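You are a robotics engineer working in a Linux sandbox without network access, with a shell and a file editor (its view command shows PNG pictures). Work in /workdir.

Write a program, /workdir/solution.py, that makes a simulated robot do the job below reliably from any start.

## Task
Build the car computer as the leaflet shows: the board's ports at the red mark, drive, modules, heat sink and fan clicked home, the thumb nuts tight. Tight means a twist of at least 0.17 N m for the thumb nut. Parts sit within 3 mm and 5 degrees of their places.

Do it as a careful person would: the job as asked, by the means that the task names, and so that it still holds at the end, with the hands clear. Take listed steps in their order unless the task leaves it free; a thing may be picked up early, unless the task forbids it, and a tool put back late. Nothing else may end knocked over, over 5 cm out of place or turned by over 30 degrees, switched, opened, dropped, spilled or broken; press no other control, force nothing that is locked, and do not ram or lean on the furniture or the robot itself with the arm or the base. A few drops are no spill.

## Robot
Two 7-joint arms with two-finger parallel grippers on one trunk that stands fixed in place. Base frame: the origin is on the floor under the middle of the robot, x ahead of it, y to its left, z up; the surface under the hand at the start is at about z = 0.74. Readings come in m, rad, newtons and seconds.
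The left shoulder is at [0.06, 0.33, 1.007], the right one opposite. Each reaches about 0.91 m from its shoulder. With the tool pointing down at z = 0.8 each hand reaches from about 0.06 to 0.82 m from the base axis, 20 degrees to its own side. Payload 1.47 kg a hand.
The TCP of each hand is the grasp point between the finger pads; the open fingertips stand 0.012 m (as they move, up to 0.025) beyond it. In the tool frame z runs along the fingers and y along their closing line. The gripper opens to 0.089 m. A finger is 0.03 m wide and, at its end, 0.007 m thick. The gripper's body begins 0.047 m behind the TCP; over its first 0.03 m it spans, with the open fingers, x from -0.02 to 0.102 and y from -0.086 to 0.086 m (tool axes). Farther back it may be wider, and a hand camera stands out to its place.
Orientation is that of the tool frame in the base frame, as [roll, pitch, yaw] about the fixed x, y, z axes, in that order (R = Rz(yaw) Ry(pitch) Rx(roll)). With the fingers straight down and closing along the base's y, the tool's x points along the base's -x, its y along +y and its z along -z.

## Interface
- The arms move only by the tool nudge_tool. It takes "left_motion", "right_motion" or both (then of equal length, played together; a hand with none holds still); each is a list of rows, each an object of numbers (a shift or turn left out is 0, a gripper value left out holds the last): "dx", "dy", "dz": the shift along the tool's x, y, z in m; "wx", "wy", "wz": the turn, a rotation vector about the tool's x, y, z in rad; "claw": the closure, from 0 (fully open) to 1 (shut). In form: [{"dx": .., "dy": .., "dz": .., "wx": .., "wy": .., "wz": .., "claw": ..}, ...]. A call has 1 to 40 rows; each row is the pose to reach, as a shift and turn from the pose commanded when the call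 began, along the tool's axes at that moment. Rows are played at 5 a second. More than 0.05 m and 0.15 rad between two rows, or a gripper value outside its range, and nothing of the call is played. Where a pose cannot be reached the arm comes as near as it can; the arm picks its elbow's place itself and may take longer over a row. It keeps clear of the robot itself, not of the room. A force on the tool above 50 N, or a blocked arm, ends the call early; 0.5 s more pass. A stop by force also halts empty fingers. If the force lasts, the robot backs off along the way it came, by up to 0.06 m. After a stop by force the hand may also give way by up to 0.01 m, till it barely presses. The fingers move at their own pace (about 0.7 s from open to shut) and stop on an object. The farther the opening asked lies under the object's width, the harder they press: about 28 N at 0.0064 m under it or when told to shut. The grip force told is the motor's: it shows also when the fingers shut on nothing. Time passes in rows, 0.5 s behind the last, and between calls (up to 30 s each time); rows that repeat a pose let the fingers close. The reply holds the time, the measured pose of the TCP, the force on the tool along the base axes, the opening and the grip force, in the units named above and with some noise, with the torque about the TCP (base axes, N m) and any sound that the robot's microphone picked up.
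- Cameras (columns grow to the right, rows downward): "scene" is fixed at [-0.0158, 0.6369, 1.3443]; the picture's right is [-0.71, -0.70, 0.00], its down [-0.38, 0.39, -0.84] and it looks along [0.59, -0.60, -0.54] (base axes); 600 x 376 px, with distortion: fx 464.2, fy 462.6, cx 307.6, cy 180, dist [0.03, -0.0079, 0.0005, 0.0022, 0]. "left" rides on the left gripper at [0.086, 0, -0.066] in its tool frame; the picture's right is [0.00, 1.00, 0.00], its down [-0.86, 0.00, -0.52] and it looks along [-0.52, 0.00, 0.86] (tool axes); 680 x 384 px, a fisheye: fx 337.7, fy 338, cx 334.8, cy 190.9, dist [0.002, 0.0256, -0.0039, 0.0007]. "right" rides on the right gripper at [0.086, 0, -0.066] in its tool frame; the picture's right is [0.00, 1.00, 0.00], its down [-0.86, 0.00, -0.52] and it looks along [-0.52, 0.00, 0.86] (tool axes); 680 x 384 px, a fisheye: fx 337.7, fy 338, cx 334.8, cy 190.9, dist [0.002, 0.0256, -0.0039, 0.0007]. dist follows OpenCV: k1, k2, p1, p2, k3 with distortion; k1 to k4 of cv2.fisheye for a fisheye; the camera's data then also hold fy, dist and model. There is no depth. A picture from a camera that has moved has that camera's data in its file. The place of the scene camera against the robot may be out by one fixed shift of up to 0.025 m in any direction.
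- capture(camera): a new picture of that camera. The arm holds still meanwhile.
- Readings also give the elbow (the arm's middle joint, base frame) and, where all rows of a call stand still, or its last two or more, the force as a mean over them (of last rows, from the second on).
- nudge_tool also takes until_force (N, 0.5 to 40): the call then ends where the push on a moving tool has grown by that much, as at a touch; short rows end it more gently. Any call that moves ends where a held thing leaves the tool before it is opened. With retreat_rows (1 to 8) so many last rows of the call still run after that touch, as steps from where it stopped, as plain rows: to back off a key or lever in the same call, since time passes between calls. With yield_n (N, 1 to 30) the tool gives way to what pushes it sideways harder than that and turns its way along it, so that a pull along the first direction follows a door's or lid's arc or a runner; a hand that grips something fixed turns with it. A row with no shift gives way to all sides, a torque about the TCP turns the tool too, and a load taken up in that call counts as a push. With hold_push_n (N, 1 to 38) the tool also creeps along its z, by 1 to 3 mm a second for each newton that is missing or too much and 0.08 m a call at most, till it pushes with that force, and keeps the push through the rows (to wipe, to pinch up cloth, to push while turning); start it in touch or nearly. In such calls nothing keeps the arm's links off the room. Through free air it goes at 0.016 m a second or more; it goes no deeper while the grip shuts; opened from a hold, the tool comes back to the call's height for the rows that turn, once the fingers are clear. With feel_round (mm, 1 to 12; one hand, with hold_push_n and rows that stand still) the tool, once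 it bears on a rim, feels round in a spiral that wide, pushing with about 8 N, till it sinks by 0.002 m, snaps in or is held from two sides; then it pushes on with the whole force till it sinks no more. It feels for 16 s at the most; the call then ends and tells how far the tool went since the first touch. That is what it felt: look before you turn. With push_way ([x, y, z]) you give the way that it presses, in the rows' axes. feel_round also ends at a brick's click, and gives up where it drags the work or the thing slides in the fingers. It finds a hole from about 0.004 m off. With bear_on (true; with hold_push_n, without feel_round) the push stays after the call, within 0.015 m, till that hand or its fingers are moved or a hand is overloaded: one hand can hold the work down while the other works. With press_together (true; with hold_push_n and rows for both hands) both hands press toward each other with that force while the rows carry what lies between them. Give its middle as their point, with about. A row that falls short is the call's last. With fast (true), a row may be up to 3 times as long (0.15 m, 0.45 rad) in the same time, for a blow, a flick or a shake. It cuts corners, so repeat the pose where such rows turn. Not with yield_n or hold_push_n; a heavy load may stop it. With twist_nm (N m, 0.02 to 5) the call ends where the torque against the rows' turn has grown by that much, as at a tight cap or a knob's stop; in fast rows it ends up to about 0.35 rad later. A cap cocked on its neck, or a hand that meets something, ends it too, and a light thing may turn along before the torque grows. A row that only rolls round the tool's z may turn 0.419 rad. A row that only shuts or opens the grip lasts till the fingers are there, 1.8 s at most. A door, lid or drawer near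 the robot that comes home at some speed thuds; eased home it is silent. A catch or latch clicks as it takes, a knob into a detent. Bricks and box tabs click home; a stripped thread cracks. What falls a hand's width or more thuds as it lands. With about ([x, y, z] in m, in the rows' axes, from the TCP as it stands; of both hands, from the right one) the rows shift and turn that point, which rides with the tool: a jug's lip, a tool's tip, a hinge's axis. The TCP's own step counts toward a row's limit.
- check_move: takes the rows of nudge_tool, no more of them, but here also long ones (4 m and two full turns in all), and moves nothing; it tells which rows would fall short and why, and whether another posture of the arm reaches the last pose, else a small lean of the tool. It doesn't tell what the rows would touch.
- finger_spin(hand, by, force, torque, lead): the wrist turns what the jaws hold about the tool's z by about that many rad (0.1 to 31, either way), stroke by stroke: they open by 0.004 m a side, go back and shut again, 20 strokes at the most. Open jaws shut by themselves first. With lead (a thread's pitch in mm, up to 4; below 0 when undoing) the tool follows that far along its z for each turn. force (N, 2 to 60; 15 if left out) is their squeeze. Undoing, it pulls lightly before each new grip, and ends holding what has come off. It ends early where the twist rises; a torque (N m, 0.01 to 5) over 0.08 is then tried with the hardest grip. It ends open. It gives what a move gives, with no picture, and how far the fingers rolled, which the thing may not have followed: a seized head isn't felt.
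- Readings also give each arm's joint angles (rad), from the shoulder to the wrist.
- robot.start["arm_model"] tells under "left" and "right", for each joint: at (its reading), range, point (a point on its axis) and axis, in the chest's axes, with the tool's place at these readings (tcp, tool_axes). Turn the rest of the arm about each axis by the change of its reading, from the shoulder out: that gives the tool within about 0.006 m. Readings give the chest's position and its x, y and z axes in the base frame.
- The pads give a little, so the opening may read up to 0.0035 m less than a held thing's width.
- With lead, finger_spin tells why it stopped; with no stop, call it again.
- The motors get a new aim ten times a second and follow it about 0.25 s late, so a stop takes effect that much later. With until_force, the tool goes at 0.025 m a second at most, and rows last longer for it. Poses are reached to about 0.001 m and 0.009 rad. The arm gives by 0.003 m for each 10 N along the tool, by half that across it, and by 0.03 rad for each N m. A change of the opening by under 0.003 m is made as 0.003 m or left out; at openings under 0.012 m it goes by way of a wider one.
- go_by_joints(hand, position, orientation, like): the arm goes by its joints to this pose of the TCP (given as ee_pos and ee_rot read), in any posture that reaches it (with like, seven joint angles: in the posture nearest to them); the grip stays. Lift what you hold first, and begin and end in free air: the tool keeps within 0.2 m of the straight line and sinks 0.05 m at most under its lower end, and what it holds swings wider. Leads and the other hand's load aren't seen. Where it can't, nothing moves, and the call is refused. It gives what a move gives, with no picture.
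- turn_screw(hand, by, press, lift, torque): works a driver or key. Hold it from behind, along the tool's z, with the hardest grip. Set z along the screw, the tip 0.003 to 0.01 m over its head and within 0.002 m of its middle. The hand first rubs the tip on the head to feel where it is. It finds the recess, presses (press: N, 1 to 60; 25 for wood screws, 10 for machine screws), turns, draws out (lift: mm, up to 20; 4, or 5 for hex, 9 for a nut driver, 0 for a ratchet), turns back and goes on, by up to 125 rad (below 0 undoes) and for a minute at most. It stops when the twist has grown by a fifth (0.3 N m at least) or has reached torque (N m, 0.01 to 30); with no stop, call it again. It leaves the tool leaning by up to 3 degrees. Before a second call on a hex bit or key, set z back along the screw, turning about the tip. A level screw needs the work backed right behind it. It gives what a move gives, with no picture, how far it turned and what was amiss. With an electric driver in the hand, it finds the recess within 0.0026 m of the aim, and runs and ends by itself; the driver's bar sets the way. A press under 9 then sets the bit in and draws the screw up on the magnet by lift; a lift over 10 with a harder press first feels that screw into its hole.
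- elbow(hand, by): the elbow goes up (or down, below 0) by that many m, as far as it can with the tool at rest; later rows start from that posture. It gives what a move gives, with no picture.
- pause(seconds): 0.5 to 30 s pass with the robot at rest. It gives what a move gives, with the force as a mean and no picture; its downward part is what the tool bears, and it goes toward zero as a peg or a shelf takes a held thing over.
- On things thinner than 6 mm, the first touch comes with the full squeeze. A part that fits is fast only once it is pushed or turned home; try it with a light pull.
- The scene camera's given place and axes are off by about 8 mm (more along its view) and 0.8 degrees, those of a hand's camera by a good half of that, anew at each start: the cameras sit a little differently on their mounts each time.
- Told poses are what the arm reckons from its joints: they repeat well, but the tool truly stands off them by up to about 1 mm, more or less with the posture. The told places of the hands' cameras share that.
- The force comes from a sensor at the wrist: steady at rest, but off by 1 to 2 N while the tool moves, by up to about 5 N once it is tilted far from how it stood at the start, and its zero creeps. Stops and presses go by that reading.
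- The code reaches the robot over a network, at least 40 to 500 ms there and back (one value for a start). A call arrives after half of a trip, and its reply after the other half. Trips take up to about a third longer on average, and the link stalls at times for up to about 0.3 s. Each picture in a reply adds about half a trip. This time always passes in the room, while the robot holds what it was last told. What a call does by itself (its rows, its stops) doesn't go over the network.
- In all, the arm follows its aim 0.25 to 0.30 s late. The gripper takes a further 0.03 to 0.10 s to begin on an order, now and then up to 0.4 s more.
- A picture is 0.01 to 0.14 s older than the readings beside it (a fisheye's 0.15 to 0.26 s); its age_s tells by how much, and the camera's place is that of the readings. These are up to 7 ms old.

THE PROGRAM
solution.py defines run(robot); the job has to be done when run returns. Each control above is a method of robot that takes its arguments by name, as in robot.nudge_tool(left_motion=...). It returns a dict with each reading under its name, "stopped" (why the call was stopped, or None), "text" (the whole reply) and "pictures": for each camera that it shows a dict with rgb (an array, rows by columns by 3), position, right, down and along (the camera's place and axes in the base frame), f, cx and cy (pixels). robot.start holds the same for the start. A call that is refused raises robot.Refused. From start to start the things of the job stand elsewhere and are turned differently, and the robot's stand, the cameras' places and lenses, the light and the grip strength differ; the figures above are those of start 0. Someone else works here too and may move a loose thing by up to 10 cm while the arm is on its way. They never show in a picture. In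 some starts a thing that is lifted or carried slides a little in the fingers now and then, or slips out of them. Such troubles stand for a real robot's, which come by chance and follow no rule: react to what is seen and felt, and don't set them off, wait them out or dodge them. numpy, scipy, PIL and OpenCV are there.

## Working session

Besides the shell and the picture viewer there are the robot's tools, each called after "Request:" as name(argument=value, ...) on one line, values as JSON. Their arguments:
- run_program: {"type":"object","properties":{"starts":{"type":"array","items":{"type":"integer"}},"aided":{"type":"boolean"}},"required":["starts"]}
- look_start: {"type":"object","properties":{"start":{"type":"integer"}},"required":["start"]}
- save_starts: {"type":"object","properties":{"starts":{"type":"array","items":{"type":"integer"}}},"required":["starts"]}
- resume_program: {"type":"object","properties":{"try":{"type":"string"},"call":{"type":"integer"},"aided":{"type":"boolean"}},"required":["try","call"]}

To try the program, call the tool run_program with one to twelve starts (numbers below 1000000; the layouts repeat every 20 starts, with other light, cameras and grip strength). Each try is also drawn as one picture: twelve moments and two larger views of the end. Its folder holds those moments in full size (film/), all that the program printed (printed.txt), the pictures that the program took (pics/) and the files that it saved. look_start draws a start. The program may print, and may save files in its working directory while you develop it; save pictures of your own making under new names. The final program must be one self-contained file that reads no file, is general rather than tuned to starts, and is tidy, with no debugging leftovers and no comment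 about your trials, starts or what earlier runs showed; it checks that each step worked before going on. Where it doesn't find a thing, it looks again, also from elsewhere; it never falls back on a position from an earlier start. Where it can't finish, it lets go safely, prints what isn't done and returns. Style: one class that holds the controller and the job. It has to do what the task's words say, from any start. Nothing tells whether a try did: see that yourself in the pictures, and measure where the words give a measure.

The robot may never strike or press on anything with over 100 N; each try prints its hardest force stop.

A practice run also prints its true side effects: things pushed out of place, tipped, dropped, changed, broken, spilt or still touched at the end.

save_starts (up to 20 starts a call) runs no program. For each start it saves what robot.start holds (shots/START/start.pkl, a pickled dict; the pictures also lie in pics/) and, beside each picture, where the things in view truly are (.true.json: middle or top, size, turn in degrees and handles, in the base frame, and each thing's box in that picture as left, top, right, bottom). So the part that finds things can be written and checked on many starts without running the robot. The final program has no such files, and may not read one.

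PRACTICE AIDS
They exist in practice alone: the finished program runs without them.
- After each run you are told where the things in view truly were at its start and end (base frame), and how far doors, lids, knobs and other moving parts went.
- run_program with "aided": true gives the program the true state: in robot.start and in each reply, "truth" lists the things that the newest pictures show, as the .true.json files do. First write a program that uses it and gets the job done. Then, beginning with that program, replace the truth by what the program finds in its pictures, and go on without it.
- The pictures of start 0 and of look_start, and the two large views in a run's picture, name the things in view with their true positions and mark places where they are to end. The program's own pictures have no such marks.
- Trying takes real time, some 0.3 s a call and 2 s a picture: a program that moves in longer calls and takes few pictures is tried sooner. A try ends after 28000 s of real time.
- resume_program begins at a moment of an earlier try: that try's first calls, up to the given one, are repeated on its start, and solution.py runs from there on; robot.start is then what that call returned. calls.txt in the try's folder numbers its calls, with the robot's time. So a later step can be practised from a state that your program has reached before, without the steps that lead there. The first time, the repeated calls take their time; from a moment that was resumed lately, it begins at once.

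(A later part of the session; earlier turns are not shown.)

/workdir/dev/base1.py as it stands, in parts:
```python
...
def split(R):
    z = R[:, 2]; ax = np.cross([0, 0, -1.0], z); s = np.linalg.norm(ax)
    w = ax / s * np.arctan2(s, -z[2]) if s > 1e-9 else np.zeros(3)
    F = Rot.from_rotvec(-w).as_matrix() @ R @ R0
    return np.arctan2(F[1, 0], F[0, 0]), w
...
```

Request:
run_program(starts=[81,83,84,86,88,90,93,94,95,96,97,99], aided=true)

```text
start 81: the program ran to its end; ended at 1725 s after 757 calls; force stops 0; side effects: none; picture: runs/023_start81/film.png
truly, at the start (base frame, m): computer chassis middle [0.562, 0.027, 0.784], turned 175.0 degrees; main board middle [0.696, 0.349, 0.766], turned 112.0 degrees; clear cover middle [0.635, -0.225, 0.768], turned -90.0 degrees; red spacer middle [0.527, -0.118, 0.769], turned 170.0 degrees; red spacer middle [0.537, -0.207, 0.769], turned 77.0 degrees; red spacer middle [0.53, -0.251, 0.769], turned -90.0 degrees; red spacer middle [0.411, -0.261, 0.746], turned -89.0 degrees; disk drive middle [0.513, 0.398, 0.753], turned -98.0 degrees; heat sink middle [0.515, 0.283, 0.757], turned 57.0 degrees; cooling fan middle [0.49, 0.222, 0.754], turned -98.0 degrees; memory module middle [0.64, 0.217, 0.763], turned -98.0 degrees; power module middle [0.563, 0.222, 0.764], turned -98.0 degrees; thumb nut middle [0.452, -0.107, 0.751], turned 133.0 degrees; thumb nut middle [0.483, -0.212, 0.755], turned 88.0 degrees; thumb nut middle [0.393, -0.303, 0.747], turned 156.0 degrees; thumb nut middle [0.531, -0.327, 0.755], turned -3.0 degrees
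truly, at the end (base frame, m): computer chassis middle [0.559, 0.028, 0.784], turned 175.0 degrees; main board middle [0.558, 0.028, 0.778], turned 175.0 degrees; clear cover middle [0.559, 0.028, 0.824], turned 175.0 degrees; red spacer middle [0.619, 0.069, 0.792], turned -176.0 degrees; red spacer middle [0.611, -0.022, 0.792], turned 99.0 degrees; red spacer middle [0.507, 0.078, 0.792], turned -96.0 degrees; red spacer middle [0.5, -0.014, 0.792], turned -42.0 degrees; heat sink middle [0.576, 0.024, 0.782], turned -5.0 degrees; cooling fan middle [0.576, 0.024, 0.794], turned -95.0 degrees; memory module middle [0.522, 0.031, 0.786], turned 176.0 degrees; power module middle [0.567, 0.072, 0.787], turned -5.0 degrees; thumb nut middle [0.499, -0.014, 0.824], turned 52.0 degrees; thumb nut middle [0.618, 0.069, 0.824], turned 77.0 degrees; thumb nut middle [0.507, 0.078, 0.824], turned -163.0 degrees; thumb nut middle [0.611, -0.023, 0.824], turned 76.0 degrees; spacer board middle [0.57, -0.225, 0.748], turned -90.0 degrees
The computer is built.

start 83: the program ran to its end; ended at 1876 s after 860 calls; force stops 0; side effects: none; picture: runs/023_start83/film.png
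truly, at the start (base frame, m): computer chassis middle [0.65, 0.045, 0.784], turned 9.0 degrees; main board middle [0.732, 0.382, 0.766], turned -83.0 degrees; clear cover middle [0.709, -0.133, 0.767], turned -3.0 degrees; red spacer middle [0.581, -0.104, 0.769], turned -90.0 degrees; red spacer middle [0.581, -0.156, 0.769], turned -90.0 degrees; red spacer middle [0.57, -0.196, 0.769], turned 146.0 degrees; red spacer middle [0.473, -0.187, 0.761], turned -100.0 degrees; disk drive middle [0.555, 0.457, 0.753], turned 149.0 degrees; heat sink middle [0.555, 0.328, 0.757], turned -84.0 degrees; cooling fan middle [0.563, 0.249, 0.754], turned -84.0 degrees; memory module middle [0.71, 0.278, 0.763], turned -84.0 degrees; power module middle [0.608, 0.31, 0.753], turned -108.0 degrees; thumb nut middle [0.521, -0.09, 0.755], turned 25.0 degrees; thumb nut middle [0.523, -0.156, 0.755], turned -90.0 degrees; thumb nut middle [0.541, -0.26, 0.755], turned -104.0 degrees; thumb nut middle [0.448, -0.298, 0.747], turned 115.0 degrees
truly, at the end (base frame, m): computer chassis middle [0.646, 0.048, 0.784], turned 9.0 degrees; main board middle [0.645, 0.048, 0.778], turned 9.0 degrees; clear cover middle [0.646, 0.047, 0.824], turned 9.0 degrees; red spacer middle [0.598, -0.006, 0.792], turned -70.0 degrees; red spacer middle [0.584, 0.085, 0.792], turned -74.0 degrees; red spacer middle [0.708, 0.011, 0.792], turned 140.0 degrees; red spacer middle [0.695, 0.101, 0.792], turned -39.0 degrees; heat sink middle [0.627, 0.049, 0.782], turned -171.0 degrees; cooling fan middle [0.627, 0.049, 0.794], turned -81.0 degrees; memory module middle [0.681, 0.054, 0.786], turned -171.0 degrees; power module middle [0.647, 0.004, 0.787], turned -171.0 degrees; thumb nut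 middle [0.597, -0.006, 0.824], turned 18.0 degrees; thumb nut middle [0.708, 0.01, 0.824], turned -90.0 degrees; thumb nut middle [0.694, 0.101, 0.824], turned 137.0 degrees
The computer is built.

start 84: the program ran to its end; ended at 2174 s after 1031 calls; force stops 1, the hardest at 50 N; side effects: none; picture: runs/023_start84/film.png
truly, at the start (base frame, m): computer chassis middle [0.586, 0.026, 0.784], turned -89.0 degrees; main board middle [0.711, 0.373, 0.767], turned -176.0 degrees; clear cover middle [0.724, -0.16, 0.765], turned 91.0 degrees; red spacer middle [0.631, -0.137, 0.769], turned -175.0 degrees; red spacer middle [0.577, -0.093, 0.746], turned -174.0 degrees; red spacer middle [0.579, -0.209, 0.769], turned 105.0 degrees; red spacer middle [0.556, -0.362, 0.761], turned 54.0 degrees; disk drive middle [0.551, 0.399, 0.753], turned -49.0 degrees; heat sink middle [0.572, 0.291, 0.757], turned 5.0 degrees; cooling fan middle [0.545, 0.195, 0.754], turned -90.0 degrees; memory module middle [0.695, 0.21, 0.763], turned -90.0 degrees; power module middle [0.638, 0.215, 0.764], turned -89.0 degrees; thumb nut middle [0.526, -0.128, 0.755], turned 138.0 degrees; thumb nut middle [0.522, -0.199, 0.755], turned -90.0 degrees; thumb nut middle [0.456, -0.27, 0.747], turned 154.0 degrees; thumb nut middle [0.614, -0.349, 0.747], turned -125.0 degrees
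truly, at the end (base frame, m): computer chassis middle [0.558, 0.043, 0.784], turned -86.0 degrees; main board middle [0.557, 0.044, 0.778], turned -86.0 degrees; clear cover middle [0.558, 0.043, 0.824], turned 94.0 degrees; red spacer middle [0.509, 0.096, 0.792], turned -155.0 degrees; red spacer middle [0.608, -0.009, 0.792], turned -138.0 degrees; red spacer middle [0.6, 0.103, 0.792], turned 132.0 degrees; red spacer middle [0.516, -0.015, 0.792], turned 97.0 degrees; heat sink middle [0.559, 0.062, 0.782], turned 94.0 degrees; cooling fan middle [0.559, 0.062, 0.794], turned -86.0 degrees; memory module middle [0.56, 0.008, 0.786], turned -85.0 degrees; power module middle [0.513, 0.046, 0.787], turned -86.0 degrees; thumb nut middle [0.509, 0.096, 0.824], turned 134.0 degrees; thumb nut middle [0.6, 0.102, 0.824], turned -104.0 degrees; thumb nut middle [0.516, -0.016, 0.824], turned 149.0 degrees; thumb nut middle [0.608, -0.009, 0.824], turned -44.0 degrees; spacer board middle [0.62, -0.225, 0.748], turned -90.0 degrees
The computer is built.

start 86: the program ran to its end; ended at 1830 s after 854 calls; force stops 0; side effects: none; picture: runs/023_start86/film.png
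truly, at the start (base frame, m): computer chassis middle [0.697, 0.066, 0.784], turned 112.0 degrees; main board middle [0.738, 0.422, 0.766], turned -72.0 degrees; clear cover middle [0.735, -0.175, 0.768], turned -90.0 degrees; red spacer middle [0.637, -0.168, 0.769], turned -24.0 degrees; red spacer middle [0.672, -0.083, 0.769], turned -62.0 degrees; red spacer middle [0.609, -0.086, 0.769], turned -96.0 degrees; red spacer middle [0.498, -0.19, 0.761], turned -39.0 degrees; disk drive middle [0.614, 0.436, 0.753], turned -83.0 degrees; heat sink middle [0.601, 0.34, 0.757], turned -89.0 degrees; cooling fan middle [0.603, 0.26, 0.754], turned -89.0 degrees; memory module middle [0.752, 0.278, 0.763], turned -89.0 degrees; power module middle [0.675, 0.272, 0.764], turned -89.0 degrees; thumb nut middle [0.556, -0.066, 0.755], turned 92.0 degrees; thumb nut middle [0.556, -0.15, 0.755], turned -107.0 degrees; thumb nut middle [0.497, -0.287, 0.747], turned 174.0 degrees; thumb nut middle [0.573, -0.293, 0.751], turned 12.0 degrees
truly, at the end (base frame, m): computer chassis middle [0.695, 0.064, 0.784], turned 113.0 degrees; main board middle [0.694, 0.064, 0.778], turned 113.0 degrees; clear cover middle [0.696, 0.064, 0.824], turned -67.0 degrees; red spacer middle [0.716, 0.133, 0.792], turned 18.0 degrees; red spacer middle [0.675, -0.005, 0.792], turned -48.0 degrees; red spacer middle [0.76, 0.03, 0.792], turned -101.0 degrees; red spacer middle [0.631, 0.097, 0.792], turned -73.0 degrees; heat sink middle [0.698, 0.047, 0.782], turned -67.0 degrees; cooling fan middle [0.698, 0.047, 0.794], turned -157.0 degrees; memory module middle [0.68, 0.098, 0.786], turned -67.0 degrees; power module middle [0.736, 0.077, 0.787], turned -67.0 degrees; thumb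 nut middle [0.759, 0.03, 0.824], turned 101.0 degrees; thumb nut middle [0.675, -0.006, 0.824], turned -103.0 degrees; thumb nut middle [0.631, 0.098, 0.824], turned -167.0 degrees; thumb nut middle [0.715, 0.133, 0.824], turned -50.0 degrees
The computer is built.

start 88: the program ran to its end; ended at 2701 s after 1233 calls; force stops 0; side effects: none; picture: runs/023_start88/film.png
truly, at the start (base frame, m): computer chassis middle [0.642, 0.078, 0.784], turned -96.0 degrees; main board middle [0.643, 0.44, 0.766], turned -179.0 degrees; clear cover middle [0.635, -0.175, 0.768], turned -90.0 degrees; red spacer middle [0.53, -0.097, 0.769], turned -90.0 degrees; red spacer middle [0.571, -0.075, 0.769], turned -85.0 degrees; red spacer middle [0.491, -0.029, 0.761], turned -90.0 degrees; red spacer middle [0.615, -0.308, 0.761], turned 112.0 degrees; disk drive middle [0.486, 0.419, 0.753], turned -87.0 degrees; heat sink middle [0.491, 0.321, 0.757], turned -87.0 degrees; cooling fan middle [0.495, 0.242, 0.754], turned -87.0 degrees; memory module middle [0.644, 0.264, 0.763], turned -87.0 degrees; power module middle [0.567, 0.255, 0.764], turned -87.0 degrees; thumb nut middle [0.48, -0.071, 0.755], turned 127.0 degrees; thumb nut middle [0.477, -0.166, 0.755], turned -104.0 degrees; thumb nut middle [0.418, -0.197, 0.747], turned -82.0 degrees; thumb nut middle [0.385, -0.302, 0.747], turned -125.0 degrees
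truly, at the end (base frame, m): computer chassis middle [0.634, 0.081, 0.784], turned -95.0 degrees; main board middle [0.634, 0.082, 0.778], turned -95.0 degrees; clear cover middle [0.634, 0.082, 0.824], turned -95.0 degrees; red spacer middle [0.584, 0.03, 0.792], turned -83.0 degrees; red spacer middle [0.593, 0.14, 0.792], turned -55.0 degrees; red spacer middle [0.685, 0.132, 0.792], turned -65.0 degrees; red spacer middle [0.675, 0.021, 0.792], turned -170.0 degrees; heat sink middle [0.638, 0.099, 0.782], turned -95.0 degrees; cooling fan middle [0.638, 0.099, 0.794], turned 174.0 degrees; memory module middle [0.63, 0.046, 0.786], turned -95.0 degrees; power module middle [0.59, 0.091, 0.787], turned -95.0 degrees; thumb nut middle [0.593, 0.141, 0.824], turned 137.0 degrees; thumb nut middle [0.685, 0.133, 0.824], turned -78.0 degrees; thumb nut middle [0.583, 0.029, 0.824], turned -78.0 degrees; thumb nut middle [0.675, 0.021, 0.827], turned -68.0 degrees; computer leaflet middle [0.86, 0.067, 0.873], turned -90.0 degrees

start 90: the program ran to its end; ended at 2171 s after 965 calls; force stops 0; side effects: none; picture: runs/023_start90/film.png
truly, at the start (base frame, m): computer chassis middle [0.482, 0.092, 0.784], turned -169.0 degrees; main board middle [0.622, 0.419, 0.768], turned -114.0 degrees; clear cover middle [0.607, -0.098, 0.764], turned -6.0 degrees; red spacer middle [0.464, -0.042, 0.746], turned 3.0 degrees; red spacer middle [0.479, -0.125, 0.769], turned -42.0 degrees; red spacer middle [0.483, -0.199, 0.769], turned -88.0 degrees; red spacer middle [0.462, -0.277, 0.769], turned 58.0 degrees; disk drive middle [0.476, 0.423, 0.753], turned -40.0 degrees; heat sink middle [0.45, 0.339, 0.757], turned -90.0 degrees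; cooling fan middle [0.473, 0.262, 0.754], turned -144.0 degrees; memory module middle [0.6, 0.275, 0.763], turned -90.0 degrees; power module middle [0.523, 0.27, 0.764], turned -90.0 degrees; thumb nut middle [0.38, -0.077, 0.751], turned -115.0 degrees; thumb nut middle [0.423, -0.149, 0.755], turned -88.0 degrees; thumb nut middle [0.385, -0.209, 0.75], turned -14.0 degrees; thumb nut middle [0.345, -0.266, 0.747], turned -97.0 degrees
truly, at the end (base frame, m): computer chassis middle [0.475, 0.096, 0.784], turned -168.0 degrees; main board middle [0.475, 0.096, 0.778], turned -168.0 degrees; clear cover middle [0.475, 0.096, 0.824], turned 12.0 degrees; red spacer middle [0.431, 0.039, 0.792], turned 28.0 degrees; red spacer middle [0.521, 0.152, 0.792], turned -16.0 degrees; red spacer middle [0.54, 0.063, 0.792], turned -57.0 degrees; red spacer middle [0.411, 0.13, 0.792], turned 52.0 degrees; heat sink middle [0.493, 0.096, 0.782], turned -168.0 degrees; cooling fan middle [0.493, 0.096, 0.794], turned -169.0 degrees; memory module middle [0.44, 0.088, 0.786], turned -168.0 degrees; power module middle [0.471, 0.14, 0.788], turned -169.0 degrees; thumb nut middle [0.411, 0.129, 0.824], turned -132.0 degrees; thumb nut middle [0.521, 0.152, 0.824], turned -73.0 degrees; thumb nut middle [0.43, 0.039, 0.824], turned -3.0 degrees; thumb nut middle [0.54, 0.062, 0.824], turned -85.0 degrees; large parts board middle [0.525, 0.352, 0.748], turned -89.0 degrees
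The computer is built.

start 93: the program ran to its end; ended at 2283 s after 1075 calls; force stops 0; side effects: none; picture: runs/023_start93/film.png
truly, at the start (base frame, m): computer chassis middle [0.505, 0.039, 0.784], turned -168.0 degrees; main board middle [0.592, 0.355, 0.766], turned -35.0 degrees; clear cover middle [0.622, -0.218, 0.768], turned -86.0 degrees; red spacer middle [0.575, -0.121, 0.769], turned 166.0 degrees; red spacer middle [0.526, -0.206, 0.769], turned 77.0 degrees; red spacer middle [0.514, -0.237, 0.769], turned 54.0 degrees; red spacer middle [0.456, -0.28, 0.769], turned -138.0 degrees; disk drive middle [0.443, 0.38, 0.753], turned -91.0 degrees; heat sink middle [0.44, 0.282, 0.757], turned -91.0 degrees; cooling fan middle [0.467, 0.203, 0.754], turned -160.0 degrees; memory module middle [0.589, 0.214, 0.763], turned -91.0 degrees; power module middle [0.512, 0.21, 0.764], turned -91.0 degrees; thumb nut middle [0.401, -0.117, 0.755], turned 38.0 degrees; thumb nut middle [0.376, -0.187, 0.752], turned 90.0 degrees; thumb nut middle [0.344, -0.237, 0.747], turned 66.0 degrees; thumb nut middle [0.333, -0.356, 0.747], turned -42.0 degrees
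truly, at the end (base frame, m): computer chassis middle [0.503, 0.04, 0.784], turned -169.0 degrees; main board middle [0.502, 0.041, 0.778], turned -169.0 degrees; clear cover middle [0.503, 0.04, 0.824], turned -169.0 degrees; red spacer middle [0.549, 0.097, 0.792], turned -161.0 degrees; red spacer middle [0.567, 0.007, 0.792], turned 53.0 degrees; red spacer middle [0.44, 0.074, 0.792], turned 60.0 degrees; red spacer middle [0.458, -0.015, 0.792], turned -107.0 degrees; heat sink middle [0.521, 0.042, 0.782], turned -169.0 degrees; cooling fan middle [0.521, 0.042, 0.794], turned -169.0 degrees; memory module middle [0.467, 0.034, 0.786], turned -169.0 degrees; power module middle [0.499, 0.085, 0.787], turned 10.0 degrees; thumb nut middle [0.549, 0.096, 0.824], turned 19.0 degrees; thumb nut middle [0.439, 0.074, 0.824], turned 153.0 degrees; thumb nut middle [0.567, 0.006, 0.824], turned 51.0 degrees; thumb nut middle [0.458, -0.016, 0.824], turned 137.0 degrees; spacer board middle [0.52, -0.225, 0.748], turned -90.0 degrees
The computer is built.

start 94: the program ran to its end; ended at 2173 s after 985 calls; force stops 0; side effects: none; picture: runs/023_start94/film.png
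truly, at the start (base frame, m): computer chassis middle [0.652, 0.019, 0.784], turned -95.0 degrees; main board middle [0.718, 0.372, 0.766], turned 144.0 degrees; clear cover middle [0.697, -0.188, 0.768], turned -10.0 degrees; red spacer middle [0.569, -0.088, 0.746], turned -16.0 degrees; red spacer middle [0.58, -0.199, 0.769], turned -90.0 degrees; red spacer middle [0.57, -0.232, 0.769], turned 29.0 degrees; red spacer middle [0.46, -0.314, 0.746], turned -77.0 degrees; disk drive middle [0.545, 0.373, 0.753], turned -90.0 degrees; heat sink middle [0.545, 0.275, 0.757], turned -90.0 degrees; cooling fan middle [0.545, 0.195, 0.754], turned -90.0 degrees; memory module middle [0.695, 0.21, 0.763], turned -90.0 degrees; power module middle [0.625, 0.255, 0.753], turned -18.0 degrees; thumb nut middle [0.481, -0.129, 0.75], turned 161.0 degrees; thumb nut middle [0.522, -0.199, 0.755], turned -90.0 degrees; thumb nut middle [0.546, -0.28, 0.755], turned -178.0 degrees; thumb nut middle [0.446, -0.275, 0.747], turned -97.0 degrees
truly, at the end (base frame, m): computer chassis middle [0.651, 0.02, 0.784], turned -94.0 degrees; main board middle [0.65, 0.021, 0.778], turned -94.0 degrees; clear cover middle [0.65, 0.021, 0.824], turned 85.0 degrees; red spacer middle [0.601, -0.032, 0.792], turned 7.0 degrees; red spacer middle [0.61, 0.08, 0.792], turned -124.0 degrees; red spacer middle [0.701, 0.073, 0.792], turned 68.0 degrees; red spacer middle [0.693, -0.04, 0.792], turned 28.0 degrees; heat sink middle [0.655, 0.039, 0.782], turned -94.0 degrees; cooling fan middle [0.655, 0.039, 0.794], turned -94.0 degrees; memory module middle [0.647, -0.015, 0.786], turned -94.0 degrees; power module middle [0.607, 0.029, 0.787], turned 86.0 degrees; thumb nut middle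 [0.701, 0.072, 0.824], turned 171.0 degrees; thumb nut middle [0.609, 0.08, 0.824], turned -96.0 degrees; spacer board middle [0.62, -0.225, 0.748], turned -90.0 degrees
The computer is built.

start 95: the program ran to its end; ended at 2113 s after 948 calls; force stops 0; side effects: none; picture: runs/023_start95/film.png
truly, at the start (base frame, m): computer chassis middle [0.475, -0.038, 0.784], turned -161.0 degrees; main board middle [0.63, 0.288, 0.764], turned -1.0 degrees; clear cover middle [0.585, -0.275, 0.768], turned -90.0 degrees; red spacer middle [0.48, -0.197, 0.769], turned -90.0 degrees; red spacer middle [0.541, -0.173, 0.769], turned -146.0 degrees; red spacer middle [0.495, -0.252, 0.769], turned 18.0 degrees; red spacer middle [0.574, -0.406, 0.761], turned -39.0 degrees; disk drive middle [0.48, 0.316, 0.753], turned 7.0 degrees; heat sink middle [0.439, 0.232, 0.757], turned -89.0 degrees; cooling fan middle [0.457, 0.155, 0.754], turned 171.0 degrees; memory module middle [0.591, 0.171, 0.763], turned -89.0 degrees; power module middle [0.536, 0.206, 0.753], turned 118.0 degrees; thumb nut middle [0.414, -0.173, 0.755], turned -2.0 degrees; thumb nut middle [0.381, -0.22, 0.749], turned -2.0 degrees; thumb nut middle [0.343, -0.31, 0.747], turned 128.0 degrees; thumb nut middle [0.395, -0.356, 0.755], turned 52.0 degrees
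truly, at the end (base frame, m): computer chassis middle [0.471, -0.034, 0.784], turned -162.0 degrees; main board middle [0.47, -0.034, 0.778], turned -162.0 degrees; clear cover middle [0.47, -0.035, 0.824], turned -162.0 degrees; red spacer middle [0.432, -0.096, 0.792], turned -141.0 degrees; red spacer middle [0.509, 0.027, 0.792], turned -118.0 degrees; red spacer middle [0.538, -0.06, 0.792], turned 62.0 degrees; heat sink middle [0.488, -0.031, 0.782], turned -162.0 degrees; cooling fan middle [0.488, -0.031, 0.794], turned 108.0 degrees; memory module middle [0.435, -0.045, 0.786], turned -162.0 degrees; power module middle [0.461, 0.009, 0.787], turned 18.0 degrees; thumb nut middle [0.509, 0.027, 0.824], turned -15.0 degrees; thumb nut middle [0.538, -0.061, 0.824], turned -81.0 degrees; thumb nut middle [0.432, -0.096, 0.824], turned 92.0 degrees; spacer board middle [0.52, -0.275, 0.748], turned -90.0 degrees; large parts board middle [0.514, 0.244, 0.748], turned -89.0 degrees
The computer is built.

start 96: the program ran to its end; ended at 1790 s after 775 calls; force stops 0; side effects: none; picture: runs/023_start96/film.png
truly, at the start (base frame, m): computer chassis middle [0.679, 0.066, 0.784], turned -170.0 degrees; main board middle [0.745, 0.388, 0.766], turned -89.0 degrees; clear cover middle [0.751, -0.184, 0.768], turned -70.0 degrees; red spacer middle [0.696, -0.057, 0.761], turned 28.0 degrees; red spacer middle [0.608, -0.055, 0.761], turned 3.0 degrees; red spacer middle [0.618, -0.163, 0.769], turned -174.0 degrees; red spacer middle [0.503, -0.264, 0.761], turned -51.0 degrees; disk drive middle [0.635, 0.438, 0.753], turned 75.0 degrees; heat sink middle [0.611, 0.325, 0.757], turned -89.0 degrees; cooling fan middle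 [0.612, 0.245, 0.754], turned -89.0 degrees; memory module middle [0.762, 0.263, 0.763], turned -89.0 degrees; power module middle [0.685, 0.257, 0.764], turned -89.0 degrees; thumb nut middle [0.558, -0.128, 0.755], turned 1.0 degrees; thumb nut middle [0.532, -0.184, 0.749], turned 7.0 degrees; thumb nut middle [0.645, -0.238, 0.755], turned -2.0 degrees; thumb nut middle [0.484, -0.188, 0.747], turned 69.0 degrees
truly, at the end (base frame, m): computer chassis middle [0.657, 0.079, 0.784], turned -170.0 degrees; main board middle [0.656, 0.079, 0.778], turned -170.0 degrees; clear cover middle [0.657, 0.079, 0.824], turned 10.0 degrees; red spacer middle [0.72, 0.043, 0.792], turned 23.0 degrees; red spacer middle [0.705, 0.133, 0.792], turned 17.0 degrees; red spacer middle [0.595, 0.115, 0.792], turned -172.0 degrees; red spacer middle [0.609, 0.024, 0.792], turned -30.0 degrees; heat sink middle [0.674, 0.079, 0.782], turned -170.0 degrees; cooling fan middle [0.674, 0.079, 0.794], turned -80.0 degrees; memory module middle [0.62, 0.073, 0.786], turned -171.0 degrees; power module middle [0.654, 0.123, 0.787], turned 10.0 degrees; thumb nut middle [0.594, 0.115, 0.824], turned 5.0 degrees; thumb nut middle [0.704, 0.133, 0.824], turned -9.0 degrees; thumb nut middle [0.609, 0.024, 0.824], turned -34.0 degrees; thumb nut middle [0.72, 0.042, 0.824], turned 56.0 degrees
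The computer is built.

start 97: the program ran to its end; ended at 1616 s after 704 calls; force stops 0; side effects: none; picture: runs/023_start97/film.png
truly, at the start (base frame, m): computer chassis middle [0.589, 0.075, 0.784], turned 177.0 degrees; main board middle [0.749, 0.415, 0.764], turned 156.0 degrees; clear cover middle [0.685, -0.175, 0.768], turned -90.0 degrees; red spacer middle [0.585, -0.07, 0.769], turned 180.0 degrees; red spacer middle [0.646, -0.07, 0.769], turned -112.0 degrees; red spacer middle [0.58, -0.201, 0.769], turned -90.0 degrees; red spacer middle [0.501, -0.235, 0.769], turned 12.0 degrees; disk drive middle [0.604, 0.428, 0.753], turned -83.0 degrees; heat sink middle [0.609, 0.339, 0.757], turned 83.0 degrees; cooling fan middle [0.544, 0.264, 0.754], turned -95.0 degrees; memory module middle [0.695, 0.266, 0.763], turned -95.0 degrees; power module middle [0.618, 0.268, 0.764], turned -95.0 degrees; thumb nut middle [0.522, -0.097, 0.755], turned -90.0 degrees; thumb nut middle [0.498, -0.144, 0.755], turned -89.0 degrees; thumb nut middle [0.522, -0.201, 0.755], turned -90.0 degrees; thumb nut middle [0.44, -0.228, 0.747], turned -111.0 degrees
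truly, at the end (base frame, m): computer chassis middle [0.587, 0.076, 0.784], turned 178.0 degrees; main board middle [0.587, 0.077, 0.778], turned 178.0 degrees; clear cover middle [0.587, 0.076, 0.824], turned 178.0 degrees; red spacer middle [0.645, 0.12, 0.792], turned 177.0 degrees; red spacer middle [0.642, 0.028, 0.792], turned -105.0 degrees; red spacer middle [0.534, 0.125, 0.792], turned -115.0 degrees; red spacer middle [0.53, 0.033, 0.792], turned -3.0 degrees; heat sink middle [0.605, 0.073, 0.782], turned -2.0 degrees; cooling fan middle [0.605, 0.073, 0.794], turned -92.0 degrees; memory module middle [0.551, 0.079, 0.786], turned 177.0 degrees; power module middle [0.593, 0.121, 0.787], turned -3.0 degrees; thumb nut middle [0.645, 0.12, 0.824], turned -124.0 degrees; thumb nut middle [0.642, 0.028, 0.824], turned 169.0 degrees; thumb nut middle [0.533, 0.125, 0.824], turned -49.0 degrees; thumb nut middle [0.53, 0.033, 0.824], turned -134.0 degrees
The computer is built.

start 99: the program ran to its end; ended at 1979 s after 850 calls; force stops 0; side effects: none; picture: runs/023_start99/film.png
truly, at the start (base frame, m): computer chassis middle [0.492, 0.052, 0.784], turned -92.0 degrees; main board middle [0.566, 0.426, 0.766], turned 38.0 degrees; clear cover middle [0.53, -0.183, 0.768], turned -93.0 degrees; red spacer middle [0.454, -0.077, 0.769], turned 13.0 degrees; red spacer middle [0.407, -0.11, 0.769], turned -67.0 degrees; red spacer middle [0.448, -0.146, 0.769], turned 47.0 degrees; red spacer middle [0.287, -0.226, 0.761], turned 130.0 degrees; disk drive middle [0.415, 0.424, 0.753], turned 103.0 degrees; heat sink middle [0.386, 0.308, 0.757], turned 97.0 degrees; cooling fan middle [0.395, 0.245, 0.754], turned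 -90.0 degrees; memory module middle [0.545, 0.26, 0.763], turned -90.0 degrees; power module middle [0.468, 0.255, 0.764], turned -90.0 degrees; thumb nut middle [0.371, -0.097, 0.755], turned -93.0 degrees; thumb nut middle [0.368, -0.149, 0.755], turned -93.0 degrees; thumb nut middle [0.384, -0.196, 0.755], turned -93.0 degrees; thumb nut middle [0.347, -0.291, 0.751], turned 170.0 degrees
truly, at the end (base frame, m): computer chassis middle [0.489, 0.053, 0.784], turned -93.0 degrees; main board middle [0.488, 0.054, 0.778], turned -93.0 degrees; clear cover middle [0.49, 0.054, 0.824], turned -93.0 degrees; red spacer middle [0.446, 0.111, 0.792], turned 39.0 degrees; red spacer middle [0.538, 0.107, 0.792], turned -74.0 degrees; red spacer middle [0.441, 0.0, 0.792], turned 52.0 degrees; red spacer middle [0.532, -0.005, 0.792], turned 179.0 degrees; heat sink middle [0.492, 0.072, 0.782], turned 87.0 degrees; cooling fan middle [0.492, 0.072, 0.794], turned -93.0 degrees; memory module middle [0.487, 0.018, 0.786], turned -93.0 degrees; power module middle [0.445, 0.061, 0.787], turned -93.0 degrees; thumb nut middle [0.446, 0.111, 0.824], turned -80.0 degrees; thumb nut middle [0.538, 0.107, 0.824], turned -158.0 degrees; thumb nut middle [0.44, 0.0, 0.824], turned -103.0 degrees; thumb nut middle [0.532, -0.005, 0.824], turned -67.0 degrees; large parts board middle [0.47, 0.335, 0.748], turned -90.0 degrees
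The computer is built.
```

```bash
cd /workdir; for n in 81 83 84 86 88 90 93 94 95 96 97 99; do echo "#### $n"; grep -E "TROUBLE|CRASH|SKIP|TIME|held thing left|SLID|thud|pop|crack|force on the tool|GONE" runs/023_start$n/dev.txt | cut -c1-150; done
```

```text
#### 81
#### 83
[ 122] SLIDE chassis True [-40.  10.   0.]
[ 238]   load 0.51/0.72/523 SLID [-1.1  0.3  2.7 -1.6 -3.3 -0.2] <[ 0 -1  1] y0 t4/4>
[ 241]   load 0.53/0.72/524 SLID [ 0.   0.  -0.1  0.  -0.1 -0.1] <[0 0 1] y0 t0/1>
[ 312]   load 0.25/0.68/118 SLID [ 2.4 -0.1  2.7  0.1  0.1 -0.1] <[1 0 1] y0 t0/0>
[ 798]   load 0.55/0.66/43 SLID [-0.1  0.2 -0.5  0.  -0.  -0. ] <[0 0 1] t0/1>
[1126]     ! 656 go_by_joints heard: thud | stopped (right hand): the held thing left the tool; the commanded pose is now the measured one
[1126] TROUBLE  stopped (right hand): the held thing left the tool; the commanded pose is now the measured one
[1873] SLIDE cover True [0. 0. 0.]
#### 84
[ 153]     ! 92 nudge_tool stops so far: 1, the hardest at 50 N | stopped in row 6 (left hand): the force on the tool passed its limit at 50 N (the re
[ 157]   load 0.36/0.62/236 SLID [-0.2  0.1 -2.9  0.4 -0.1 -0.2] <[0 0 1] y-0 t1/2>
[ 159]   load 0.40/0.61/236 SLID [-0. -0.  0.  0.  0. -0.] <[1 0 1] y-0 t0/1>
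[ 187]   load 0.47/0.66/236 SLID [ 0.5 -0.  -0.4 -0.2 -0.8  0.2] <[ 1 -1  2] y-0 t0/0>
[ 189]   load 0.46/0.62/236 SLID [-0.1 -0.   0.  -0.   0.  -0. ] <[0 0 2] y-0 t0/0>
[ 218]   load 0.37/0.63/236 SLID [ 0.  -0.  -0.1  0.1  0.2 -0.2] <[1 0 2] y0 t3/3>
[ 220]   load 0.46/0.66/236 SLID [-0.  -0.   0.  -0.  -0.1 -0. ] <[0 0 2] y0 t0/0>
[ 250]   load 0.45/0.57/236 SLID [ 0.2 -0.   0.2 -0.1  0.5 -0.1] <[0 0 1] y0 t1/1>
[ 252]   load 0.45/0.57/236 SLID [-0.  0. -0.  0. -0.  0.] <[0 0 1] y-0 t0/0>
[ 282]   load 0.39/0.63/236 SLID [-0.1 -0.  -0.3  0.1 -0.4 -0.1] <[0 0 2] y0 t2/2>
[ 284]   load 0.45/0.57/236 SLID [ 0.   0.   0.2 -0.   0.3  0. ] <[0 0 1] y0 t1/0>
[ 318]   load 0.35/0.67/236 SLID [ 0.   0.  -0.7  0.2  0.   0. ] <[0 0 1] y0 t0/1>
[ 324] TROUBLE  the drive does not go in
[ 395]     ! 222 nudge_tool heard: pop | stops so far: 1, the hardest at 50 N
[ 452]   load 0.41/0.59/236 SLID [ 0.4 -0.2 -2.2  0.   0.  -0.1] <[ 1 -1  2] y0 t1/1>
[ 484]   load 0.41/0.60/236 SLID [ 0.9 -0.1 -1.2 -0.1 -0.2 -0. ] <[ 1 -1  1] y1 t0/1>
[ 515]   load 0.40/0.61/236 SLID [ 0.7 -0.3 -2.1 -0.1 -0.9  0.2] <[0 0 1] y0 t1/2>
[ 517]   load 0.41/0.59/236 SLID [-0.1  0.   0.1  0.  -0.1 -0. ] <[ 0 -1  1] y0 t0/1>
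[ 553]   load 0.51/0.73/236 SLID [-0.   0.   0.1 -0.   0.2 -0. ] <[1 0 1] y0 t0/0>
[ 559] TROUBLE  the drive does not go in
#### 86
[ 123] SLIDE chassis True [-70.  20.   0.]
[1273] TROUBLE  go_by_joints was refused: it found no way there; nothing moved
[1825] SLIDE cover True [0. 0. 0.]
#### 88
[ 343]   load 0.15/0.38/71 SLID [ 0.2  0.9 -1.4  0.3 -0.1  0.3] <[-4 -1  3] y-1 t0/1>
[ 348]   load 0.18/0.36/68 SLID [-0.1 -0.1 -1.6 -0.1  0.1  0. ] <[-4 -1  5] y-1 t0/0>
[ 508]   load 0.22/0.33/140 SLID [-0.2 -0.8 14.8 -0.2  0.8  0.2] <[ -3   0 -17] y-0 t1/1>
[ 688] TROUBLE  the sink does not go in
[ 764]     ! 416 nudge_tool heard: pop
[ 790]   load 0.26/0.40/162 SLID [ 0.8  0.6  5.   0.1 -0.1 -0.1] <[-2  0 -4] y-0 t0/0>
[ 807]     ! 444 nudge_tool heard: pop
[ 812]   load 0.27/0.43/162 SLID [ 1.   0.6  4.6  0.1 -0.5  0.2] <[-2 -1 -4] y0 t0/1>
[ 885]   load 0.13/0.24/72 SLID [-0.3  0.1  3.3  0.1  0.3 -0.1] <[-4 -1 -2] y0 t0/1>
[ 897]     ! 503 nudge_tool heard: pop
[ 931]     ! 518 nudge_tool heard: pop
[ 961]     ! 529 nudge_tool heard: pop
[1072]   load 0.35/0.46/72 SLID [-0.1  0.8 -0.5  0.1  0.7  0.1] <[-3 -1  2] y-0 t1/0>
[1079] TROUBLE  the fan does not go in
[1260]   load 0.15/0.23/72 SLID [ 0.4  0.1  2.5  0.   0.1 -0. ] <[-3 -1  0] y0 t0/1>
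[1289]   load 0.12/0.22/67 SLID [ 0.5 -0.4 12.9 -0.1  0.2  0.1] <[ -2   0 -11] y-0 t0/1>
[1338] TROUBLE  the fan does not go in
[1414]     ! 758 nudge_tool heard: pop
[1496] TROUBLE  the spacer has been moved
[1584]   load 0.09/0.20/54 SLID [ 0.1  0.2  5.   0.1  0.  -0. ] <[-1 -1 -5] t0/0>
[1954]   load 0.12/0.55/42 SLID [-0.1  0.4 -2.1  0.1  0.3  0. ] <[-2 -1  3] t1/1>
[2181]   load 0.07/0.19/46 SLID [ 0.   0.1 11.6  0.  -0.   0. ] <[ -2  -1 -11] t0/1>
[2701] TIME UP
#### 90
[ 209]     ! 124 nudge_tool heard: pop
[ 242]     ! 139 nudge_tool heard: pop
[ 272] TROUBLE  the board is not where it was
[ 431] TROUBLE  the memory is not where it was
#### 93
[ 190]     ! 115 nudge_tool stopped in row 4 (left hand): the held thing left the tool; the commanded pose is now the measured one
[ 190] TROUBLE  the board has slipped out of the fingers
[ 488] TROUBLE  the fan has been moved
[ 504]   GONE ['fan']
[ 673]   load 0.57/0.69/33 SLID [-0.1  0.  -0.4 -0.  -0.3 -0. ] <[0 0 1] t0/0>
[1317]     ! 699 go_by_joints heard: thud | stopped (right hand): the held thing left the tool; the commanded pose is now the measured one
[1317] TROUBLE  stopped (right hand): the held thing left the tool; the commanded pose is now the measured one
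[1388]   load 0.08/0.34/49 SLID [-1.2  0.   6.3 -0.  -0.1 -0. ] <[ 0 -1 -9] t0/116>
[1440] TROUBLE  the fingers have missed the nut
[1542] TROUBLE  the nut has not stayed on its post
[1563]   GONE ['nut']
[1634]   load 0.63/0.71/47 SLID [-0.5  0.1  0.6 -0.  -0.   0. ] <[-1  1 -1] t90/90>
[2059]   load 0.54/0.63/46 SLID [-1.8  0.1  1.2  0.  -0.   0. ] <[-1 -1 -1] t0/1>
#### 94
[ 154]     ! 80 go_by_joints heard: thud | stopped (left hand): the held thing left the tool; the commanded pose is now the measured one
[ 154] TROUBLE  stopped (left hand): the held thing left the tool; the commanded pose is now the measured one
[ 593] TROUBLE  the fingers have missed the fan
[ 612]   GONE ['fan']
[1664]     ! 849 nudge_tool stopped in row 4 (right hand): the held thing left the tool; the commanded pose is now the measured one
[1664] TROUBLE  the nut has slipped out of the fingers
[1932]     ! 926 go_by_joints heard: thud | stopped (right hand): the held thing left the tool; the commanded pose is now the measured one
[1932] TROUBLE  stopped (right hand): the held thing left the tool; the commanded pose is now the measured one
#### 95
[ 160]     ! 91 nudge_tool heard: pop
[ 323]   load 0.54/0.66/121 SLID [-2.1  0.   2.9  0.   0.3 -0. ] <[-1  0 -1] y-1 t0/1>
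[ 522]   load 0.21/0.62/148 SLID [ 0.2  0.   6.1  0.1 -0.5 -0.1] <[0 0 1] y1 t1/1>
[ 526]   load 0.20/0.54/148 SLID [ 0.1 -0.1  0.   0.   0.3  0. ] <[0 0 1] y-0 t0/0>
[ 706]     ! 433 nudge_tool stopped in row 2 (right hand): the held thing left the tool; the commanded pose is now the measured one
[ 706] TROUBLE  the spacer has slipped out of the fingers
[ 706]     ! 434 nudge_tool stopped in row 1 (right hand): the held thing left the tool; the commanded pose is now the measured one
[ 848]     ! 522 go_by_joints heard: thud | stopped (right hand): the held thing left the tool; the commanded pose is now the measured one
[ 848] TROUBLE  stopped (right hand): the held thing left the tool; the commanded pose is now the measured one
[1072]     ! 644 go_by_joints stopped (right hand): the held thing left the tool; the commanded pose is now the measured one
[1072] TROUBLE  stopped (right hand): the held thing left the tool; the commanded pose is now the measured one
#### 96
[ 128] SLIDE chassis True [-50.  30.   0.]
[ 866] TROUBLE  the nut is not where it was
[1785] SLIDE cover True [-20.  12.   0.]
#### 97
[ 741]   load 0.22/0.73/218 SLID [-0.2  0.   3.3 -0.1 -0.3 -0.1] <[0 0 2] y-0 t0/0>
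[ 743]   load 0.22/0.73/218 SLID [-0.1 -0.  -0.  -0.   0.  -0. ] <[0 0 1] y0 t1/1>
#### 99
[ 206]   load 0.27/0.75/536 SLID [ 0.2  0.   3.9 -0.  -0.1 -0.2] <[1 0 1] y0 t0/0>
[ 208]   load 0.28/0.75/535 SLID [ 0. -0. -0. -0.  0. -0.] <[1 0 1] y0 t0/0>
[ 466]   load 0.35/0.63/86 SLID [-0.2  0.   3.3 -0.   0.1 -0. ] <[-1  0  0] y0 t0/2>
[ 470]   load 0.19/0.53/86 SLID [ 0.1 -0.  -0.1 -0.  -0.3  0. ] <[-1  0  0] y-0 t0/2>
[1538]     ! 691 nudge_tool stopped in row 4 (right hand): the held thing left the tool; the commanded pose is now the measured one
[1538] TROUBLE  the nut has slipped out of the fingers
[1748]   load 0.50/0.61/41 SLID [-1.9 -0.   1.1  0.  -0.   0. ] <[ 0  0 -2] t0/2>
```

```bash
cd /workdir; cat dev/stat.py; for n in 81 83 84 86 88 90 93 94 95 96 97 99; do echo -n "$n: "; grep -E "=====|END" runs/023_start$n/dev.txt | python3 -c "
import sys
L=[(int(l[1:5]),l.split()) for l in sys.stdin]
print(L[0][0],' '.join('%s:%d'%(a[1][a[1].index('=====')+1][:3],b[0]-a[0]) for a,b in zip(L,L[1:])))"; done
```

```text
import sys,glob,re,collections
R=collections.defaultdict(list)
for f in sorted(glob.glob(sys.argv[1]+'/dev.txt')):
    t=open(f).read().split('=====')[1:]
    for b in t:
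        k=b.split()[0]; L=[l for l in b.split('\n') if 'hardest press' not in l or 'heard' in l]
        s=''
        for l in L:
            if '  base v' in l: s+='a'
            elif ' down [' in l: s+='d'
            elif ' feel [' in l: s+='f'
            elif ' push 30' in l: s+='P'
            elif ' push 2.5' in l: s+='c'
            elif 'TROUBLE' in l: s+='!'
            elif '] put ' in l: s+='R'
            elif 'confirm' in l: s+='.'
        R[k].append(f.split('start')[1][:-8]+':'+s)
for k,v in R.items():
    c=collections.Counter(x.split(':')[1] for x in v)
    print(k,' '.join(f'{p}x{n}' if n>1 else [x for x in v if x.split(':')[1]==p][0][:34] for p,n in c.most_common()))
81: 78 dri:88 boa:56 pow:69 mem:63 sin:57 fan:50 spa:67 spa:71 spa:56 spa:120 cov:49 nut:211 nut:212 nut:207 nut:271
83: 73 dri:122 boa:55 pow:127 mem:60 sin:59 fan:54 spa:77 spa:60 spa:65 spa:69 cov:59 nut:207 nut:61 nut:230 nut:216 nut:282
84: 71 dri:272 dri:232 dri:53 boa:56 pow:61 mem:76 sin:63 fan:53 spa:64 spa:53 spa:60 spa:112 cov:51 nut:211 nut:211 nut:209 nut:266
86: 70 dri:125 boa:52 pow:66 mem:72 sin:55 fan:55 spa:79 spa:70 spa:59 spa:53 cov:42 nut:218 nut:212 nut:68 nut:288 nut:246
88: 114 dri:97 boa:83 pow:71 mem:79 sin:262 sin:128 fan:263 fan:261 fan:90 spa:75 spa:87 spa:88 spa:84 spa:63 cov:59 nut:217 nut:230 nut:227 nut:123
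90: 71 dri:189 boa:26 boa:57 pow:72 mem:41 mem:63 sin:66 fan:171 spa:76 spa:83 spa:63 spa:122 cov:56 nut:228 nut:221 nut:284 nut:282
93: 70 dri:89 boa:49 boa:59 pow:69 mem:71 sin:56 fan:41 fan:63 spa:65 spa:56 spa:65 spa:56 cov:48 nut:205 nut:212 nut:58 nut:128 nut:103 nut:362 nut:358
94: 81 dri:92 dri:68 boa:59 pow:125 mem:65 sin:65 fan:57 fan:60 spa:72 spa:61 spa:127 spa:124 cov:56 nut:219 nut:288 nut:64 nut:208 nut:57 nut:225
95: 72 dri:124 boa:66 pow:142 mem:76 sin:60 fan:56 spa:69 spa:58 spa:81 spa:59 spa:160 spa:69 spa:129 cov:54 nut:203 nut:205 nut:213 nut:217
96: 73 dri:135 boa:54 pow:63 mem:78 sin:57 fan:60 spa:82 spa:74 spa:65 spa:60 cov:49 nut:36 nut:225 nut:221 nut:224 nut:234
97: 74 dri:84 boa:55 pow:69 mem:70 sin:60 fan:50 spa:74 spa:56 spa:57 spa:56 cov:47 nut:212 nut:222 nut:215 nut:215
99: 74 dri:94 boa:52 pow:76 mem:62 sin:64 fan:60 spa:77 spa:79 spa:68 spa:70 cov:47 nut:226 nut:221 nut:218 nut:72 nut:418
```

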